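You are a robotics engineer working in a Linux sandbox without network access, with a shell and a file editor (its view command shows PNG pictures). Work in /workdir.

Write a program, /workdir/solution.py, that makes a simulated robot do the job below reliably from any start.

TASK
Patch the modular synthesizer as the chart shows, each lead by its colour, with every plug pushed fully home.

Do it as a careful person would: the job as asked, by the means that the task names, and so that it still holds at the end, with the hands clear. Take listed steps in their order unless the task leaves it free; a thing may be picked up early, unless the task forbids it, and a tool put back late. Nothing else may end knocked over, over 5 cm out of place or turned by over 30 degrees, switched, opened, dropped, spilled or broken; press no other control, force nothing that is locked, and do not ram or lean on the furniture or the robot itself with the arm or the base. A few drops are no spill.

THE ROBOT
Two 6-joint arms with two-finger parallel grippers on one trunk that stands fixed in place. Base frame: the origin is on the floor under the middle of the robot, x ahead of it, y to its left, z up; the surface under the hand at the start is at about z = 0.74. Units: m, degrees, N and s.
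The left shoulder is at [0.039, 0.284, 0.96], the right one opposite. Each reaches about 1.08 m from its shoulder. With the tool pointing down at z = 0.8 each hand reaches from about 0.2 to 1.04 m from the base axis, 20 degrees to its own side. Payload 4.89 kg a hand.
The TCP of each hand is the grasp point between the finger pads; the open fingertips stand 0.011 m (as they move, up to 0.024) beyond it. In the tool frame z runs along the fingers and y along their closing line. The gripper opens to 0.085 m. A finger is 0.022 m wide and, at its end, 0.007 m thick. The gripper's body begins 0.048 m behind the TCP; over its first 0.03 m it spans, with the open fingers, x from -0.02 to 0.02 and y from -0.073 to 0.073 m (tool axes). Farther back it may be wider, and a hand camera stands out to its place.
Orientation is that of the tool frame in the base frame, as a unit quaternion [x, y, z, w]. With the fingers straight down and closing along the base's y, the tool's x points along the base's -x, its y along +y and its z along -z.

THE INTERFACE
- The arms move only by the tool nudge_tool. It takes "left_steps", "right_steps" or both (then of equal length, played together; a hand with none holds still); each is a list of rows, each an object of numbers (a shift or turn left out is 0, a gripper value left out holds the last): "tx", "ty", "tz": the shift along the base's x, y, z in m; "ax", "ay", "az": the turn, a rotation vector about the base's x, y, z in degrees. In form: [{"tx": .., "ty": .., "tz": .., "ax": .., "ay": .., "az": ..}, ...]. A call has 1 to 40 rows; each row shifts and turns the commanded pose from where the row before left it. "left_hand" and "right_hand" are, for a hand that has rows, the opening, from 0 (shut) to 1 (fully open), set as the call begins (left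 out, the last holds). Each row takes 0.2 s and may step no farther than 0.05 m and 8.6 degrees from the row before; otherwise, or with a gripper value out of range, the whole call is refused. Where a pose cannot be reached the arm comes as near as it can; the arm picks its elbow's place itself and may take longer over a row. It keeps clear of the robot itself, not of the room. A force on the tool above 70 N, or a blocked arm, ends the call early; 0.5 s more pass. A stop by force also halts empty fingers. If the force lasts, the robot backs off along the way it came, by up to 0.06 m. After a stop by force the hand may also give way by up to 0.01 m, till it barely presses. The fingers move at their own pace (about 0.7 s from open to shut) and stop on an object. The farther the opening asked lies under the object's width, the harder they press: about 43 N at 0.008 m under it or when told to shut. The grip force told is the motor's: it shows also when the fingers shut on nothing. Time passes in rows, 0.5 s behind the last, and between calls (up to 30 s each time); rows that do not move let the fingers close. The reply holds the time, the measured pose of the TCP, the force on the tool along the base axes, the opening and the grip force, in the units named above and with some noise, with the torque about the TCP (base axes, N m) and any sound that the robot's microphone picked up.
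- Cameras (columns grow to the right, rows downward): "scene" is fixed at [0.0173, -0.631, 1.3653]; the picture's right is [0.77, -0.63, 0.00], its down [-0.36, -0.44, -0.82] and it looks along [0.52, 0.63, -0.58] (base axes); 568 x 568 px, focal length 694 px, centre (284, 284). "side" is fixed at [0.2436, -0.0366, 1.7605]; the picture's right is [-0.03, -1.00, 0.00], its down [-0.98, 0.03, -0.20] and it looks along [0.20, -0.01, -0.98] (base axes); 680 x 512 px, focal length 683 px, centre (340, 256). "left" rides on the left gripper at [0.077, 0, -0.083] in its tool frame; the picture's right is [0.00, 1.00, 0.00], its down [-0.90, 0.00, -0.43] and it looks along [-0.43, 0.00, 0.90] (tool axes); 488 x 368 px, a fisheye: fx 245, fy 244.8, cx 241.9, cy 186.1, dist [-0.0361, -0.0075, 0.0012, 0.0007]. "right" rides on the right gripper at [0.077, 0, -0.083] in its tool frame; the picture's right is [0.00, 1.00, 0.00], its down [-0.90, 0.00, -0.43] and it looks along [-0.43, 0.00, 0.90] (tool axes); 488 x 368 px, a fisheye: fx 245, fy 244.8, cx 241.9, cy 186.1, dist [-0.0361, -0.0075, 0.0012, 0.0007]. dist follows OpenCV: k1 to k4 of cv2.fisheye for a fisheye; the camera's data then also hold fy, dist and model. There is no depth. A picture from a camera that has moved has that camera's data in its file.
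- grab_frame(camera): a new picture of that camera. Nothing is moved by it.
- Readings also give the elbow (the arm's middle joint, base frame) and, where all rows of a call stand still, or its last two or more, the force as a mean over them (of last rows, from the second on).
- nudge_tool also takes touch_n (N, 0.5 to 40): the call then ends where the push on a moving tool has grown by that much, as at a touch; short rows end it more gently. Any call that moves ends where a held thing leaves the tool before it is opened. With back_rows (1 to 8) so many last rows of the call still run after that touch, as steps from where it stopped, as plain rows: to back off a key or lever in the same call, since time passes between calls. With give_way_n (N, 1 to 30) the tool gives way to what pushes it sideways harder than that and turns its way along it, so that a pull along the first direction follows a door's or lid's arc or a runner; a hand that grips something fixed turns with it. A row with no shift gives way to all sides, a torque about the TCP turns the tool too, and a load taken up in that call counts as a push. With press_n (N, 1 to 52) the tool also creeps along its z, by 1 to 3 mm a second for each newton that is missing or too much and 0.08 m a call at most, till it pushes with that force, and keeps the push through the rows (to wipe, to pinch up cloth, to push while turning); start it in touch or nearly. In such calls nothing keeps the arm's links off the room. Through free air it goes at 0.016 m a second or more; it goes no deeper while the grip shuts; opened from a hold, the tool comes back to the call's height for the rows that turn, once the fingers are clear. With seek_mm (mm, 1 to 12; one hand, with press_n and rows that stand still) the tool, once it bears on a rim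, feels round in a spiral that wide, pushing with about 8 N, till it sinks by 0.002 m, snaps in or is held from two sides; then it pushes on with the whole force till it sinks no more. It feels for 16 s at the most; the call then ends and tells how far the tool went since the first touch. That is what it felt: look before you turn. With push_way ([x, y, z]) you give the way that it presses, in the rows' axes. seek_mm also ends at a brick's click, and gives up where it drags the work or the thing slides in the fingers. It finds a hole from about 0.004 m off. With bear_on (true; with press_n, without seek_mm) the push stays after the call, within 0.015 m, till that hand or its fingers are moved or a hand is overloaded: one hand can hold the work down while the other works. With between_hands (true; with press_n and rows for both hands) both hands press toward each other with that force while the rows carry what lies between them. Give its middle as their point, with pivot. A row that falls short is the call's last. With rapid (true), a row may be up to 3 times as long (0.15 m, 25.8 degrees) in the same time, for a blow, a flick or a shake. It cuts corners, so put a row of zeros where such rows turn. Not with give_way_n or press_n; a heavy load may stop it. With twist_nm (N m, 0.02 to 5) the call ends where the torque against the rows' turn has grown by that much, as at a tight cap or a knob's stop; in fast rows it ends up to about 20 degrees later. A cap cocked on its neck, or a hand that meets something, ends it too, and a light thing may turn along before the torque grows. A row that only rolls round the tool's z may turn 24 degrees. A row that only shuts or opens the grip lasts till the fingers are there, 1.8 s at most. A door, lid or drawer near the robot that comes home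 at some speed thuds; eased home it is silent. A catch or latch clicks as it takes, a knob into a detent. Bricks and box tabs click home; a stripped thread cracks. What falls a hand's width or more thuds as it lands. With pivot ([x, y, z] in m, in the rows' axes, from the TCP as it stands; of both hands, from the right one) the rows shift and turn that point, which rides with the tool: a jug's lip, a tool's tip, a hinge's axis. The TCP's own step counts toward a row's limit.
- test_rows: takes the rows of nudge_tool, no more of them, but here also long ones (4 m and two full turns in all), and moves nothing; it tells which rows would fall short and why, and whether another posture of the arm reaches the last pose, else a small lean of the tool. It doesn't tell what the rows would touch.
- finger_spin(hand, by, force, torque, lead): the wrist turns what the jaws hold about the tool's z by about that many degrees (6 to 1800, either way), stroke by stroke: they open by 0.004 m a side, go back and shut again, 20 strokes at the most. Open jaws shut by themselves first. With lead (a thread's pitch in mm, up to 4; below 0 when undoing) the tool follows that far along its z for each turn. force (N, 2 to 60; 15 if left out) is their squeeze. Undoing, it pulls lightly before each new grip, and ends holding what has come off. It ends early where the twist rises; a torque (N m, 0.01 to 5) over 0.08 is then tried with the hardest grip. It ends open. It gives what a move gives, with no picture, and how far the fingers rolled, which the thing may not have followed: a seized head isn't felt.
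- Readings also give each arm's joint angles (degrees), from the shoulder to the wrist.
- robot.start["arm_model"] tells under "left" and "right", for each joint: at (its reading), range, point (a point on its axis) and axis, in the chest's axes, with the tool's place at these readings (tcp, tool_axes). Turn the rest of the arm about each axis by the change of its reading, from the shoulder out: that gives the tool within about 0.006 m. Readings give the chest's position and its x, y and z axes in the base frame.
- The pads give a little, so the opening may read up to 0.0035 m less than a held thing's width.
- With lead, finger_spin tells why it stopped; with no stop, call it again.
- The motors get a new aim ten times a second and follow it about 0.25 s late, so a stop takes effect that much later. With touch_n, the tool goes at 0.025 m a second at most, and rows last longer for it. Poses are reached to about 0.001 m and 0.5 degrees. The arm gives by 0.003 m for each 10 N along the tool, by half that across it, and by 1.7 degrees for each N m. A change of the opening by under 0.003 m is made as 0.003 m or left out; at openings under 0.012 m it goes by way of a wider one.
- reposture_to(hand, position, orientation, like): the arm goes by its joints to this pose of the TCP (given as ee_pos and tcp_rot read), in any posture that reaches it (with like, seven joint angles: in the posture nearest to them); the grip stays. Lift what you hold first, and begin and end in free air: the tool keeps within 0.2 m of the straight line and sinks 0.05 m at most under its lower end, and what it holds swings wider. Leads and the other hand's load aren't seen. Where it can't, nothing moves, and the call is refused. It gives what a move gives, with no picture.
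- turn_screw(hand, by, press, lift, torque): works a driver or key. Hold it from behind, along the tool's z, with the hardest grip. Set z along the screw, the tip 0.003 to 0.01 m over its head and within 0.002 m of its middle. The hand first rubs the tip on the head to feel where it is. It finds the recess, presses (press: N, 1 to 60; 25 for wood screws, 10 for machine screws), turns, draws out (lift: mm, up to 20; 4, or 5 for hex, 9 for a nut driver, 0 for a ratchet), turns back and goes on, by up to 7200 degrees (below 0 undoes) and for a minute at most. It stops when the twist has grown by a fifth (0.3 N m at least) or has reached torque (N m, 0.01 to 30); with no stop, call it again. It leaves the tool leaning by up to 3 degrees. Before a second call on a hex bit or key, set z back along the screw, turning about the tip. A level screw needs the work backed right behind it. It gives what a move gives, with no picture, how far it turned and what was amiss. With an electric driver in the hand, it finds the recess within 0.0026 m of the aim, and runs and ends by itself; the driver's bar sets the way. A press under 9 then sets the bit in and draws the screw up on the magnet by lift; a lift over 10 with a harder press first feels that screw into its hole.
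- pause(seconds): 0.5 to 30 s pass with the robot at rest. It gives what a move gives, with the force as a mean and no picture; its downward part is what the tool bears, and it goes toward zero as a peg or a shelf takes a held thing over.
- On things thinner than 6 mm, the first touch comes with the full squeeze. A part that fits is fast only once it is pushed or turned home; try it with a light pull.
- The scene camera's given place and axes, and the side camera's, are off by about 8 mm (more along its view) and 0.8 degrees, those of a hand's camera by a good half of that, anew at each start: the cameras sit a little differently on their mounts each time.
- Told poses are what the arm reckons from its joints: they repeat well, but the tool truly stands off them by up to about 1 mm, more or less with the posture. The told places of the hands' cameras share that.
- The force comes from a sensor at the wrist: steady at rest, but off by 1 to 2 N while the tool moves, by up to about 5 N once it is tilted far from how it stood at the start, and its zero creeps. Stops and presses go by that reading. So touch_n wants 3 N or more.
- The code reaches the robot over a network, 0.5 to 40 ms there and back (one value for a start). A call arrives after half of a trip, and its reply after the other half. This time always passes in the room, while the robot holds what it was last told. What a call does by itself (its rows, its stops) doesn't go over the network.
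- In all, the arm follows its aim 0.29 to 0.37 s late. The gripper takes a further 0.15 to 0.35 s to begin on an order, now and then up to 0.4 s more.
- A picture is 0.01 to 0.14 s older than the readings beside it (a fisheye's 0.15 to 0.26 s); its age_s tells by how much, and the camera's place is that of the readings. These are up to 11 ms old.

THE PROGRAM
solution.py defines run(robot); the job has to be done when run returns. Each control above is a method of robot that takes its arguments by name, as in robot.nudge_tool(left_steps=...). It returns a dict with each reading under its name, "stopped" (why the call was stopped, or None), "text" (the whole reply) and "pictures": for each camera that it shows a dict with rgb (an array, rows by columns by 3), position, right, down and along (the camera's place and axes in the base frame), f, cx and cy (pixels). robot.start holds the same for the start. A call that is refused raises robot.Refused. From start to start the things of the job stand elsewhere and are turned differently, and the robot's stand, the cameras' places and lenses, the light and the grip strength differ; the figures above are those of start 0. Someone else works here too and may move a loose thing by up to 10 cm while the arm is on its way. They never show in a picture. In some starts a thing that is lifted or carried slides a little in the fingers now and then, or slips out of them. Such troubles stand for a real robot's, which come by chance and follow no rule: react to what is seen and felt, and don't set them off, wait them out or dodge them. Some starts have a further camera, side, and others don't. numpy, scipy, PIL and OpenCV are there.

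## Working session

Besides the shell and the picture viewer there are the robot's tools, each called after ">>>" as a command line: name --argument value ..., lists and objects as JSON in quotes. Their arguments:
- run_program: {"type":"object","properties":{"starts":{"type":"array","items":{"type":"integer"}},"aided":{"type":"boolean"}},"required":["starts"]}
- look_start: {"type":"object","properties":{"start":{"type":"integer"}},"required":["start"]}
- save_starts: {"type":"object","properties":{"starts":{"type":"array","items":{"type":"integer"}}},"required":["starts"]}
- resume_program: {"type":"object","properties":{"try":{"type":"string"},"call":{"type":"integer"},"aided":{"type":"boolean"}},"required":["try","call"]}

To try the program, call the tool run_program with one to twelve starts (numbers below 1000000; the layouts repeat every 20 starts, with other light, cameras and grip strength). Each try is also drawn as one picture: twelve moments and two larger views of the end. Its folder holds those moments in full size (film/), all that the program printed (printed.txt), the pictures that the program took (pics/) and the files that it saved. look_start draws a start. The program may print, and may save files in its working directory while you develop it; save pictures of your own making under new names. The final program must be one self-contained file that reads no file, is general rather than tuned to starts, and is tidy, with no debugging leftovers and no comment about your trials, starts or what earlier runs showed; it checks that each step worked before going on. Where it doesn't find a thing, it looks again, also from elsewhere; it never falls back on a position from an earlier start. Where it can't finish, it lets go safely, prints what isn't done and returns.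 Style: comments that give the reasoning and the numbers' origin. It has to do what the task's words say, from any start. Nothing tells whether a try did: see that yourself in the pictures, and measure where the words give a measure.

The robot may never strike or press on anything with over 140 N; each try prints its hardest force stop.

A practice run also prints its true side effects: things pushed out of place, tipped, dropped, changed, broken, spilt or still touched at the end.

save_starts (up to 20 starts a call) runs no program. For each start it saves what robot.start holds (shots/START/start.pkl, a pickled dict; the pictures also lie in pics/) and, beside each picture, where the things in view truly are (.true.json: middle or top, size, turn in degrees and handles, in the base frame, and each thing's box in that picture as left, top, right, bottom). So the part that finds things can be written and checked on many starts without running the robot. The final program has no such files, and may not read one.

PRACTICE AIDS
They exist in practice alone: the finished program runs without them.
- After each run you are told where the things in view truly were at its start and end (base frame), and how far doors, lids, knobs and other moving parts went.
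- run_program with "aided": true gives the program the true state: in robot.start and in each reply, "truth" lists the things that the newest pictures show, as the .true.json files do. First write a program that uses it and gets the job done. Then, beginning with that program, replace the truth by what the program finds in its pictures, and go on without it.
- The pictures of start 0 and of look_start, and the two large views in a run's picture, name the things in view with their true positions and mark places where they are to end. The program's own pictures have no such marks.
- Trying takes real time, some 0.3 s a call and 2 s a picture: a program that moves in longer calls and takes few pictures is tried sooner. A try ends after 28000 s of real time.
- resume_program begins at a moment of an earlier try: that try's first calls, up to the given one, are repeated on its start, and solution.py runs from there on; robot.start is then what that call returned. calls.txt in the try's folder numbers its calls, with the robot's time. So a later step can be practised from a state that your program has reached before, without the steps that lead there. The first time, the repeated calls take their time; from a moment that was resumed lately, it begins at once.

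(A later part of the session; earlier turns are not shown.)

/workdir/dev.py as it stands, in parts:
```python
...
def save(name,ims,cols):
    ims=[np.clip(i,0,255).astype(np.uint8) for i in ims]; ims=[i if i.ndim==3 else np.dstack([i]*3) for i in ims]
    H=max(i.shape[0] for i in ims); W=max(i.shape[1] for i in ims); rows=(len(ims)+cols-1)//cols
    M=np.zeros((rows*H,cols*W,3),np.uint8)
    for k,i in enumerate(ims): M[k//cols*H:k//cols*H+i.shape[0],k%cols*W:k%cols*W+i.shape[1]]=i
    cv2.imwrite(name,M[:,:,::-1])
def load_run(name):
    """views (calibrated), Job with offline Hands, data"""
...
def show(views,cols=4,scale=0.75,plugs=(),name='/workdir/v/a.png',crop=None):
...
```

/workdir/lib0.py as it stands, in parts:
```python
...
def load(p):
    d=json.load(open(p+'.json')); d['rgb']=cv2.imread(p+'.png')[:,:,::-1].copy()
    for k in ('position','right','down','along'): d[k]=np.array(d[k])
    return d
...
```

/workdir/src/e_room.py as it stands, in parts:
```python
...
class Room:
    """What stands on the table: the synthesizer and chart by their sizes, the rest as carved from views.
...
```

```bash
cd /workdir && cat src/h_job.py src/z_dev.py dev.py build.sh
```

```text
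# ------------------------------------------------------------------------ job

NARROW = 0.030      # opening that passes between two plugs 40 mm apart
HANG_Z = 1.22       # a lead held this high clears the bottles with its lower plug


class Job:
    def __init__(self, robot):
        self.hands = Hands(robot)
        self.synth = self.chart = None
        self.seated = {}        # jack: colour

    def jack_top(self, jack):
        return to_base(self.synth, on_panel(jack))

    def park(self, hand):
        self.hands.must_go(hand, [(np.array([x, 0.42 * SIDE[hand], 1.10]), aim(0, 0)) for x in (0.40, 0.32)])

    # ---- looking round

    def overview(self, shift=(0.0, 0.0, 0.0)):
        """Four pictures that together show the whole table and the chart."""
        views = []
        for x, y, z, lean in ((0.48, 0.28, 1.05, -20), (0.45, 0.17, 1.10, 20)):
            for hand in HANDS:
                self.hands.must_go(hand, [(np.array([x, y * SIDE[hand], z + up]) + shift, aim(0, lean)) for up in (0, 0.06)], FULL_OPEN)
            views += [self.hands.look(hand) for hand in HANDS]
        return views

    def set_up(self):
        """Find the synthesizer and the chart, calibrate both cameras and return what the chart says."""
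        hands = self.hands
        views = self.overview()
        for hand in HANDS:
            balance_colours(hands.lenses[hand], [view for view in views if view.hand == hand])
        for view in views:
            view.refresh()
        self.synth, _ = locate(views, synth_pattern(), (0.55, 0, 0), (0.25, 0.36, 48))
        self.chart, _ = locate(views, chart_pattern(), (0.7, 0, 0), (0.2, 0.36, 40))
        hands.room = Room(views, self.synth, self.chart)
        for hand in HANDS:
            views += self.calibrate(hand)
        for view in views:
            view.refresh()
        self.chart, _ = locate(views[:4], chart_pattern(), self.chart, (0.015, 0.015, 8))
        return read_chart(views, self.chart)

    def calibrate(self, hand):
        """Find how the camera sits on its mount, from the jacks' rings seen from six sides."""
        self.park(OTHER[hand])
        middle, views = to_base(self.synth, [-0.025, 0, JACK_HEIGHT]), []
        for yaw, lean in ((0, -25), (60, -10), (0, 15), (-35, 40), (-85, 25), (-85, -15)):
            if self.hands.go(hand, [viewpoint(middle, self.synth[2] + SIDE[hand] * yaw, lean + more, distance)
                                    for more in (0, 15) for distance in (0.23, 0.28)]):
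                views.append(self.hands.look(hand))
        for reach in (0.022, 0.006, 0.004):
            self.synth, agree = fit_panel(views, self.synth, reach, [self.hands.lenses[hand]])
            for view in views:
                view.refresh()
        if agree < 30:
            raise Trouble(f"the {hand} camera did not make out the jacks")
        return views

    # ---- taking a lead

    def take(self, hand, colour, plug, options, views, width):
        """Close the hand on a plug, after a last look from just outside the grasp."""
        hands = self.hands
        for _, (p, R), way_in, own in options[:12]:
            if hands.go(hand, [(p - APPROACH * way_in, R)], width):
                break
        else:
            raise Trouble(f"no free way to the {colour} plug")
        view = hands.look(hand)
        if plug_score([view], colour, plug.face[None], plug.back[None])[0] < 0.3:
            raise Trouble(f"the {colour} plug is no longer where it was")
        hands.shift(hand, APPROACH * way_in, 0.005, touch_n=8)
        hands.wait(hand, 1.0, 0.0)
        if not 0.010 < hands.width(hand) < 0.014:
            hands.release(hand, width)
            hands.shift(hand, -APPROACH * way_in, 0.01)
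            raise Trouble(f"the {hand} hand missed the {colour} plug")
        hands.held[hand] = own

    def pick(self, colour):
        """Find a loose plug of this colour, take it and lift it a little."""
        hands = self.hands
        views = self.overview()
        hands.room = Room(views, self.synth, self.chart)
        rough = [plug for plug in find_plugs(views, colour, (0.15, -0.65, TABLE_Z + 0.002), (0.9, 0.65, TABLE_Z + 0.07))
                 if to_own(self.chart, plug.middle)[0] < 0 or abs(to_own(self.chart, plug.middle)[1]) > CHART_HALF_WIDTH]
        for guess in rough[:3]:
            hand = "left" if guess.middle[1] > 0 else "right"
            self.park(OTHER[hand])
            close = []
            for yaw, lean in ((-70, 5), (70, 5), (0, -35)):
                if hands.go(hand, [viewpoint(guess.middle, yaw, lean, d) for d in (0.2, 0.24, 0.28, 0.33)], NARROW):
                    close.append(hands.look(hand))
            plugs = [settled(plug) for plug in find_plugs(close, colour, guess.middle - [0.12, 0.12, 0.02], guess.middle + [0.12, 0.12, 0.03])
                     if plug.score > 0.55]
            hands.room = Room(views + close, self.synth, self.chart)
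            choices = [(options[0][0] + 5 * crowding(close, plug) - plug.score, plug, options)
                       for plug in plugs for options in [grasps(hands, hand, plug, -UP, NARROW)] if options]
            if choices:
                _, plug, options = min(choices, key=lambda choice: choice[0])
                self.take(hand, colour, plug, options, close, NARROW)
                hands.shift(hand, 0.05 * UP, 0.015)
                return
        raise Trouble(f"found no {colour} plug to take")

    def hang(self, hand):
        """Raise a held plug till the whole lead hangs, then bring it in front of the synthesizer."""
        hands = self.hands
        self.park(OTHER[hand])
        p, R = hands.aimed[hand]
        x = np.clip(self.synth[0] - 0.17, 0.33, 0.42)
        facing = aim(-50 * SIDE[hand], BEST_SLANT)
        hands.must_go(hand, [(np.append(p[:2], z), axes) for z in (HANG_Z - 0.06, HANG_Z - 0.1) for axes in (R, aim(0, 0))])
        hands.must_go(hand, [(np.array([x, 0.03 * SIDE[hand], HANG_Z]), facing)])

    def take_hanging(self, hand, colour):
        """Take the plug that hangs from the other hand."""
        hands = self.hands
        top = hands.pose(OTHER[hand])[0]
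        guess, views = top + 0.06 * heading(50 * SIDE[hand]) - 0.25 * UP, []
        for yaw in (90, 10):
            hands.must_go(hand, [viewpoint(guess, -SIDE[hand] * yaw, lean, d) for lean in (38, 48) for d in (0.23, 0.28)], 0.045)
            hands.wait(hand, 2.0)
            views.append(hands.look(hand))
        plugs = find_plugs(views, colour, guess - 0.1, guess + 0.1)
        if not plugs or plugs[0].score < 0.5:
            raise Trouble(f"saw no {colour} plug hanging")
        plug = plugs[0]
        self.take(hand, colour, plug, grasps(hands, hand, plug, heading(-45 * SIDE[hand]), 0.045), views, 0.045)

    # ---- plugging in

    def bring(self, hand, tip, yaws, rise):
        """Stand a held plug upright with its tip at `tip`, the other hand beside it and `rise` higher.

        Yaws are counted inward from the panel's fore-and-aft line. Returns the one that had room.
        """
        hands, other = self.hands, OTHER[hand]
        for yaw in self.synth[2] - SIDE[hand] * np.array(yaws):
            goal = upright(hands.held[hand], yaw, tip)
            for out, turned in ((0.15, 20), (0.15, 35), (0.17, 50)):
                beside = goal[0] + out * SIDE[other] * heading(self.synth[2] + 90) + rise * UP
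                if hands.go_together({hand: goal, other: (beside, aim(self.synth[2] - SIDE[other] * turned, BEST_SLANT))}):
                    return yaw
        raise Trouble("no room for both hands over the panel")

    def insert(self, hand, colour, jack):
        hands = self.hands
        self.bring(hand, self.jack_top(jack) + 0.14 * UP, (20, 35, 50), -0.01)
        views = [hands.look(h) for h in (hand, OTHER[hand])]
        self.synth, agree = fit_panel(views, self.synth, 0.004)
        hands.held[hand] = find_held(views, colour, hands.pose(hand), hands.held[hand])
        print("   agree", agree, self.synth.round(4), fit_to_insert(hands.held[hand]))
        yaw = self.bring(hand, self.jack_top(jack) + 0.02 * UP, (35, 50, 20, 65, 5), 0.10)
        views = [hands.look(h) for h in (hand, OTHER[hand])]
        own, top = hands.held[hand], self.jack_top(jack)
        offsets = [np.zeros(3)] + [0.003 * heading(a) for a in range(0, 360, 60)] + [0.0055 * heading(a) for a in range(0, 360, 30)]
        for offset in offsets:
            hands.follow(hand, [upright(own, yaw, top + offset + 0.004 * UP)], step=0.008)
            rest, snapped = hands.push(hand), False
            hands.shift(hand, -0.007 * UP, 0.002)
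            while True:
                force, depth = hands.push(hand) - rest, top[2] - own.carried(*hands.pose(hand)).tip[2]
                snapped |= "snap" in hands.reading["text"]
                if force > (22 if depth > 0.0025 else 9) or depth > 0.02:
                    break
                hands.shift(hand, -0.002 * UP, 0.001)
            print("   ", offset[:2].round(4), "%.1f N %.1f mm" % (force, depth * 1000), snapped, ((own.carried(*hands.pose(hand)).tip - top)[:2] * 1000).round(1))
            if depth > 0.005:
                break
            hands.follow(hand, [upright(own, yaw, top + offset + 0.004 * UP)], step=0.004)
        else:
            raise Trouble("the pin did not find its jack")
        hands.shift(hand, force / 2600 * UP, 0.002)
        hands.release(hand, 0.026)
        hands.shift(hand, -0.07 * hands.aimed[hand][1][:, 2], 0.015)
        self.seated[jack] = colour
        hands.fixtures = np.concatenate([chain(self.jack_top(j), self.jack_top(j) + 0.04 * UP, 0.007, 5) for j in self.seated])

    def patch(self, colour, jacks):
        hands = self.hands
        self.pick(colour)
        first = next(iter(hands.held))
        self.hang(first)
        self.take_hanging(OTHER[first], colour)
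        for hand, jack in zip(HANDS, jacks):
            self.insert(hand, colour, jack)


def settled(plug):
    """A plug that is seen within 2.5 mm of lying flat on the table does lie flat."""
    rest = TABLE_Z + BARREL_RADIUS
    if plug.middle[2] > rest + 0.0025 or abs(plug.back[2]) > 0.2:
        return plug
    return Plug(np.append(plug.face[:2], rest), unit(plug.back * [1, 1, 0]), plug.score)


def crowding(views, plug):
    """The share of the spots where the fingers come down beside a plug that some cord covers."""
    across = unit(np.cross(UP, plug.back) + 1e-9)
    spots = np.array([plug.face + s * plug.back + a * side * across - 0.003 * UP
                      for s in np.arange(0.010, 0.03, 0.003) for a in np.arange(0.011, 0.03, 0.002) for side in (-1, 1)])
    covered = [np.max([view.sample(coloured(view, colour), spots) for colour in LEAD_COLOURS], axis=0) for view in views]
    return float((np.median(covered, axis=0) > 0.3).mean())


def run(robot):
    job = Job(robot)
    chart = job.set_up()
    for colour, jacks in sorted(chart.items(), key=lambda item: [row for _, row in item[1]].count("front")):
        print(colour)
        job.patch(colour, jacks)
    job.overview()


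# ---- development wrapper (never part of the final program)
import pickle as _pickle, time as _time, traceback as _tb
_LOG=[]; _TRUTH=[None]
_look=Hands.look
class _Spy:
    def __init__(s,robot): s._r=robot; s.n=0
    def __getattr__(s,k):
        v=getattr(s._r,k)
        if not callable(v) or k=='Refused': return v
        def f(*a,**kw):
            r=v(*a,**kw); s.n+=1
            if k=='grab_frame': s.last=r; _TRUTH[0]=r.get('truth')
            elif r.get('stopped'): print('   [call %d stopped: %s]'%(s.n,r['stopped']))
            if k!='grab_frame':
                h=[l for l in r['text'].split('\n') if l.startswith('heard')]
                if h and 'snap' not in h[0]: print('   [call %d %s]'%(s.n,h))
            return r
        return f
def _look2(self,hand):
    v=_look(self,hand); v.index=len(_LOG); v.truth=_TRUTH[0]
    pic=dict(self.robot.last['pictures'][hand]); pic['rgb']=cv2.imencode('.png',pic['rgb'])[1]
    _LOG.append(dict(hand=hand,picture=pic,grippers=v.grippers,links=v.links,truth=_TRUTH[0],call=self.robot.n,held=dict((h,(q.face,q.back)) for h,q in self.held.items())))
    return v
Hands.look=_look2
def _err(plug,colour,view):
    if not getattr(view,'truth',None): return ''
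    c=plug.face+0.0105*plug.back
    T=[t for t in view.truth if t['name']==colour+' plug']
    if not T: return 'no truth'
    t=min(T,key=lambda t:np.linalg.norm(c-t['centre']))
    return 'err %s tilt %.0f/%s'%(((c-t['centre'])*1000).round(1),angle_between(plug.back,UP),t['tilt'])
def _wrap(cls,name,before=None,after=None):
    f=getattr(cls,name) if cls else globals()[name]
    def g(*a,**k):
        if before: before(*a,**k)
        r=f(*a,**k)
        if after: after(r,*a,**k)
        return r
    if cls: setattr(cls,name,g)
    else: globals()[name]=g
_wrap(Job,'take',before=lambda s,hand,colour,plug,options,views,*a: print('  take c%d v%d'%(s.hands.robot.n,len(_LOG)),hand,plug.face.round(3),'%.2f'%plug.score,_err(plug,colour,views[-1]),len(options) and 'cost %.2f slant %.0f skew %.0f'%(options[0][0],slant_of(options[0][3]),angle_between(options[0][1][1]@options[0][3].back,plug.back))))
_wrap(None,'find_held',after=lambda r,views,colour,pose,own: print('   held v%d'%views[0].index,(r.face*1000).round(1),'slant %.1f score %.2f'%(slant_of(r),r.score),_err(r.carried(*pose),colour,views[-1]),'| before',_err(own.carried(*pose),colour,views[-1])))
_wrap(Job,'insert',before=lambda s,hand,colour,jack: print('  insert c%d'%s.hands.robot.n,hand,jack))
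_JOB=[]
_wrap(Job,'__init__',after=lambda r,s,*a:_JOB.append(s))
_run=run
def run(robot):
    t0=_time.process_time(); spy=_Spy(robot)
    try: _run(spy)
    except Exception: print(_tb.format_exc()[-900:])
    j=_JOB[-1]
    print('calls',spy.n,'views',len(_LOG),'cpu %.0f'%(_time.process_time()-t0),'t',j.hands.reading['t'])
    _pickle.dump(dict(log=_LOG,lenses={h:(L.mount,L.gain) for h,L in j.hands.lenses.items()},synth=j.synth,chart=j.chart),open('views.pkl','wb'))
import pickle, glob, time, os, json
SRC=sorted(f for f in glob.glob('/workdir/src/*.py') if not os.path.basename(f).startswith(('dev','z_')))
exec(compile(''.join(open(f).read() for f in SRC),'src','exec'))
np.set_printoptions(precision=4,suppress=True,linewidth=160)
def load_views(path,lenses=None):
    log=pickle.load(open(path,'rb')); lenses=lenses or {}
    vs=[]
    for e in log:
        L=lenses.setdefault(e['hand'],None) or Lens(e['picture']); lenses[e['hand']]=L
        v=View(e['hand'],e['picture'],L,e['grippers'],e['links']); v.truth=e.get('truth'); vs.append(v)
    return vs,lenses
def save(name,ims,cols):
    ims=[np.clip(i,0,255).astype(np.uint8) for i in ims]; ims=[i if i.ndim==3 else np.dstack([i]*3) for i in ims]
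    H=max(i.shape[0] for i in ims); W=max(i.shape[1] for i in ims); rows=(len(ims)+cols-1)//cols
    M=np.zeros((rows*H,cols*W,3),np.uint8)
    for k,i in enumerate(ims): M[k//cols*H:k//cols*H+i.shape[0],k%cols*W:k%cols*W+i.shape[1]]=i
    cv2.imwrite(name,M[:,:,::-1])
def load_run(name):
    """views (calibrated), Job with offline Hands, data"""
    d=pickle.load(open(f'/workdir/runs/{name}/views.pkl','rb')); s=int(name.split('start')[1])%20
    class R: start=pickle.load(open(f'/workdir/shots/{s}/start.pkl','rb'))
    job=Job(R); job.synth,job.chart=d['synth'],d['chart']; lenses={}
    class LV(list):
        def __getitem__(self,k):
            if isinstance(k,slice): return [self[i] for i in range(*k.indices(len(self)))]
            e=list.__getitem__(self,k)
            if isinstance(e,dict):
                pic=dict(e['picture']); pic['rgb']=cv2.imdecode(pic['rgb'],1)
                if e['hand'] not in lenses:
                    L=lenses[e['hand']]=Lens(pic); L.mount,L.gain=d['lenses'][e['hand']]
                v=View(e['hand'],pic,lenses[e['hand']],e['grippers'],e['links']); v.truth=e['truth']; v.call=e['call']; v.index=k%len(self)
                v.held={h:Plug(*x) for h,x in e['held'].items()}
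                self[k]=v; return v
            return e
    return LV(d['log']),job
def put(job,view):
    job.hands.aimed={h:g[:2] for h,g in view.grippers.items()}
    for h,g in view.grippers.items():
        job.hands.reading[h+'_width']=g[2]; job.hands.reading[h+'_ee_pos']=g[0]; job.hands.reading[h+'_tcp_rot']=Rotation.from_matrix(g[1]).as_quat()
    job.hands.held=dict(view.held)
def show(views,cols=4,scale=0.75,plugs=(),name='/workdir/v/a.png',crop=None):
    ims=[]
    for v in views:
        im=np.clip(v.rgb*125,0,255).astype(np.uint8); off=np.zeros(2)
        if crop is not None:
            c=np.round(v.pixel(np.array(crop[0]))); im=cv2.getRectSubPix(im,(crop[1],)*2,tuple(map(float,c))); off=c-(crop[1]-1)/2
        im=cv2.resize(im,None,fx=scale,fy=scale,interpolation=cv2.INTER_AREA if scale<1 else cv2.INTER_CUBIC)
        for q in plugs:
            ac,al,b=picture_axes(v,q.face,q.back)
            for P in [q.tip,q.face]+[q.face+s*q.back+k*r*ac for s,r in OUTLINE for k in (-1,1)]:
                cv2.circle(im,tuple(int(round(x)) for x in (v.pixel(P)-off+0.5)*scale-0.5),1,(0,255,255),-1)
        cv2.putText(im,'%d%s'%(v.index,v.hand[0]),(4,16),0,0.5,(255,255,0),1); ims.append(im)
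    save(name,ims,cols)
def why(H,hand,pose,width):
    p,R=pose; j,l=H.arms[hand].solve(p[None],R[None])
    g=placed(gripper_spheres(width),p,R); t=placed(finger_points(width),p,R)
    a,b,c=H.room_for(g),H.room_for(np.nan_to_num(l[0])),H.room_for(t)
    print('joints',j[0].round(),'gripper %.4f #%d'%(a.min(),a.argmin()),g[a.argmin()],'links %.4f #%d'%(b.min(),b.argmin()),'tips %.4f'%c.min(),'all',H.margins({hand:(p[None],R[None])},width))
#!/bin/sh
# build.sh [dev]: concatenate src into solution.py
cd /workdir
cat src/[a-h]_*.py > solution.py
[ "$1" = dev ] && cat src/z_dev.py >> solution.py
python3 -c "import ast;ast.parse(open('solution.py').read())" && wc -l solution.py
```

```bash
cd /workdir && ls runs runs/014_start0 && cat runs/014_start0/printed.txt | head -60 && nproc && free -g
```

```text
runs:
002_start0
003_start0
004_start0
005_start0
006_start0
007_start0
008_start0
008_start15
009_start0
009_start1
009_start10
009_start11
009_start15
009_start2
009_start5
009_start6
009_start7
009_start9
010_start0
011_start0
012_start0
013_start0
014_start0

runs/014_start0:
calls.txt
film
film.png
pics
printed.txt
solution.py
views.pkl
red
  take c49 v23 left [0.43  0.278 0.746] 0.99 err [-0.  -0.4  0. ] tilt 90/90 cost -0.47 slant 45 skew 20
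  take c63 v26 right [0.39  0.003 0.939] 0.98 err [ 0.4  0.1 -0.1] tilt 5/3 cost -1.26 slant 45 skew 0
  insert c67 left (1, 'rear')
   held v27 [ 8.8 -0.1 34.4] slant 44.4 score 0.81 err [-2.   0.   0.7] tilt 1/4 | before err [-0.2 -0.1  2.5] tilt 0/4
   agree 17 [ 0.5025 -0.0254 12.737 ] True
    [0. 0.] 23.0 N 13.1 mm True [0.3 0.5]
  insert c88 right (3, 'rear')
   held v31 [12.6 -0.3 29.3] slant 47.2 score 0.96 err [-0.7 -0.5 -0.8] tilt 2/2 | before err [0.4 0.6 0. ] tilt 0/2
   agree 14 [ 0.5027 -0.0254 12.728 ] True
    [0. 0.] 22.1 N 14.3 mm True [ 0.2 -0.1]
blue
  take c124 v42 right [ 0.298 -0.181  0.746] 0.99 err [ 0.5 -0.1  0. ] tilt 90/90 cost -0.55 slant 45 skew 20
  take c138 v45 left [0.382 0.02  0.945] 0.87 err [-0.5 -1.1  0.2] tilt 3/4 cost -1.26 slant 45 skew 0
  insert c142 left (2, 'rear')
   held v46 [10.6 -0.1 28.2] slant 48.2 score 0.96 err [-2.1 -0.   0.6] tilt 3/3 | before err [-1.4  0.  -0.7] tilt 0/3
   agree 15 [ 0.5018 -0.0253 12.4658] True
    [0. 0.] 24.7 N 13.5 mm True [-1.5  1. ]
  insert c163 right (4, 'rear')
   held v50 [ 7.9 -0.2 34.8] slant 47.1 score 0.97 err [-0.1 -1.   0.9] tilt 2/5 | before err [ 0.1 -0.7  2.3] tilt 0/5
   agree 15 [ 0.5021 -0.0252 12.493 ] True
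Traceback (most recent call last):
  File "solution.py", line 1260, in run
    try: _run(spy)
         ~~~~^^^^^
  File "solution.py", line 1208, in run
    job.patch(colour, jacks)
    ~~~~~~~~~^^^^^^^^^^^^^^^
  File "solution.py", line 1183, in patch
    self.insert(hand, colour, jack)
    ~~~~~~~~~~~^^^^^^^^^^^^^^^^^^^^
  File "solution.py", line 1247, in g
    r=f(*a,**k)
  File "solution.py", line 1150, in insert
    yaw = self.bring(hand, self.jack_top(jack) + 0.02 * UP, (35, 50, 20, 65, 5), 0.10)
  File "solution.py", line 1141, in bring
    raise Trouble("no room for both hands over the panel")
<run_path>.Trouble: no room for both hands over the panel

calls 166 views 52 cpu 22 t 284.8
2
               total        used        free      shared  buff/cache   available
Mem:               3           0           3           0           0           3
Swap:              0           0           0
```

View /workdir/start0/pics/000_side.png

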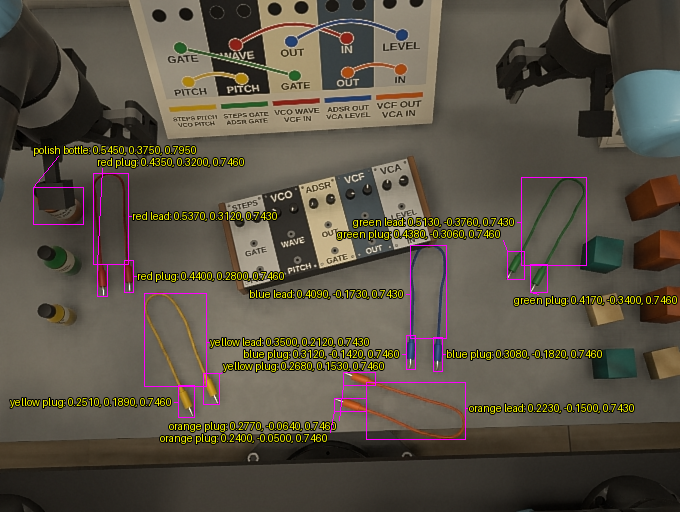

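```bash
cd /workdir && cat > t8.py <<'EOF'
exec(open('dev.py').read())
vs,job=load_run('014_start0')
for i in range(34,52): print(i,vs[i].hand,vs[i].call,vs[i].eye.round(2))
T=json.load(open('shots/0/pics/000_side.true.json')) if os.path.exists('shots/0/pics/000_side.true.json') else None
print(os.listdir('shots/0/pics'))
for t in T if isinstance(T,list) else T.get('things',T): 
    if 'plug' not in t['name'] and 'lead' not in t['name']: print(t)
ims=[]
for sel in (list(range(35,42)),list(range(0,4))+list(range(16,23))+list(range(35,42)),list(range(0,23))+list(range(35,42))):
    t0=time.time(); r=Room([vs[i] for i in sel],job.synth,job.chart); print(time.time()-t0)
    h=np.clip(r.heights,0,0.25)[:100,::-1][::-1]
    ims.append(cv2.resize(cv2.applyColorMap((h/0.25*255).astype(np.uint8),cv2.COLORMAP_JET)[:,:,::-1],None,fx=3,fy=3,interpolation=0))
save('v/a.png',ims,2)
EOF
python3 t8.py
```

```text
34 left 94 [0.37 0.08 0.95]
35 left 112 [0.43 0.28 1.14]
36 right 113 [ 0.43 -0.29  1.16]
37 left 116 [0.36 0.17 1.14]
38 right 117 [ 0.35 -0.18  1.15]
39 right 120 [ 0.28 -0.12  0.94]
40 right 122 [ 0.29 -0.25  0.94]
41 right 124 [ 0.38 -0.19  0.93]
42 right 126 [ 0.33 -0.18  0.93]
43 left 135 [0.37 0.19 1.1 ]
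44 left 138 [0.21 0.05 1.1 ]
45 left 140 [0.27 0.14 0.97]
46 left 144 [ 0.38 -0.01  0.97]
47 right 145 [ 0.42 -0.24  0.97]
48 left 147 [0.39 0.02 0.84]
49 right 148 [ 0.42 -0.23  0.96]
50 right 165 [ 0.41 -0.21  0.98]
51 left 166 [0.37 0.02 0.96]
['000_scene.png', '000_left.json', '000_left.png', '000_side.true.json', '000_scene.json', '000_scene.true.json', '000_right.true.json', '000_right.png', '000_left.true.json', '000_side.json', '000_right.json', '000_side.png']
{'name': 'polish bottle', 'centre': [0.545, 0.375, 0.795], 'size': [0.04, 0.04, 0.11], 'yaw': -75.0, 'tilt': 0, 'foot_top_z': [0.74, 0.85], 'box': [33, 187, 83, 224]}
0.6926486492156982
1.3091938495635986
1.4962272644042969
```

View /workdir/v/a.png

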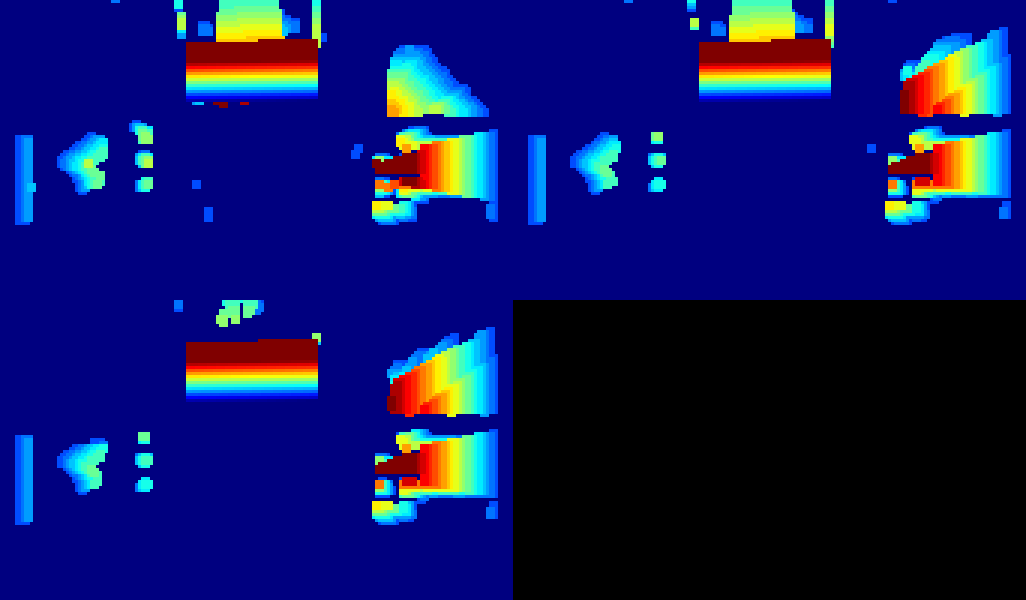

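```bash
cd /workdir && cat > t8.py <<'EOF'
exec(open('dev.py').read())
vs,job=load_run('014_start0')
show([vs[i] for i in (35,36,37,38,50,51)],3,0.9,name='v/b.png')
import collections
names=collections.defaultdict(list)
for s in range(20):
    seen={}
    for f in glob.glob(f'shots/{s}/pics/*.true.json'):
        T=json.load(open(f)); T=T if isinstance(T,list) else T.get('things',T)
        for t in T:
            if 'plug' not in t['name'] and 'lead' not in t['name']: seen[t['name'],tuple(t['centre'])]=t
    print(s,[(t['name'],t['centre'][:2],t['size']) for t in seen.values() if 'synth' not in t['name'] and 'chart' not in t['name']][:4])
EOF
python3 t8.py | cut -c1-260
```

```text
0 [('polish bottle', [0.545, 0.375], [0.04, 0.04, 0.11])]
1 [('polish bottle', [0.545, 0.475], [0.04, 0.04, 0.11])]
2 [('orange block', [0.575, -0.56], [0.04, 0.04, 0.09])]
3 [('polish bottle', [0.545, 0.425], [0.04, 0.04, 0.11])]
4 []
5 [('polish bottle', [0.545, 0.425], [0.04, 0.04, 0.11])]
6 [('cleaner bottle', [0.56, 0.47], [0.033, 0.033, 0.098])]
7 [('teal block', [0.545, -0.43], [0.04, 0.04, 0.06])]
8 [('teal block', [0.545, -0.33], [0.04, 0.04, 0.06])]
9 [('polish bottle', [0.645, 0.475], [0.04, 0.04, 0.11])]
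10 []
11 [('cleaner bottle', [0.56, 0.52], [0.033, 0.033, 0.098])]
12 []
13 [('polish bottle', [0.545, 0.525], [0.04, 0.04, 0.11])]
14 [('cleaner bottle', [0.56, 0.37], [0.033, 0.033, 0.098])]
15 [('cleaner bottle', [0.61, 0.52], [0.033, 0.033, 0.098])]
16 [('cleaner bottle', [0.51, 0.42], [0.033, 0.033, 0.098])]
17 []
18 [('polish bottle', [0.545, 0.475], [0.04, 0.04, 0.11])]
19 [('polish bottle', [0.545, 0.425], [0.04, 0.04, 0.11])]
```

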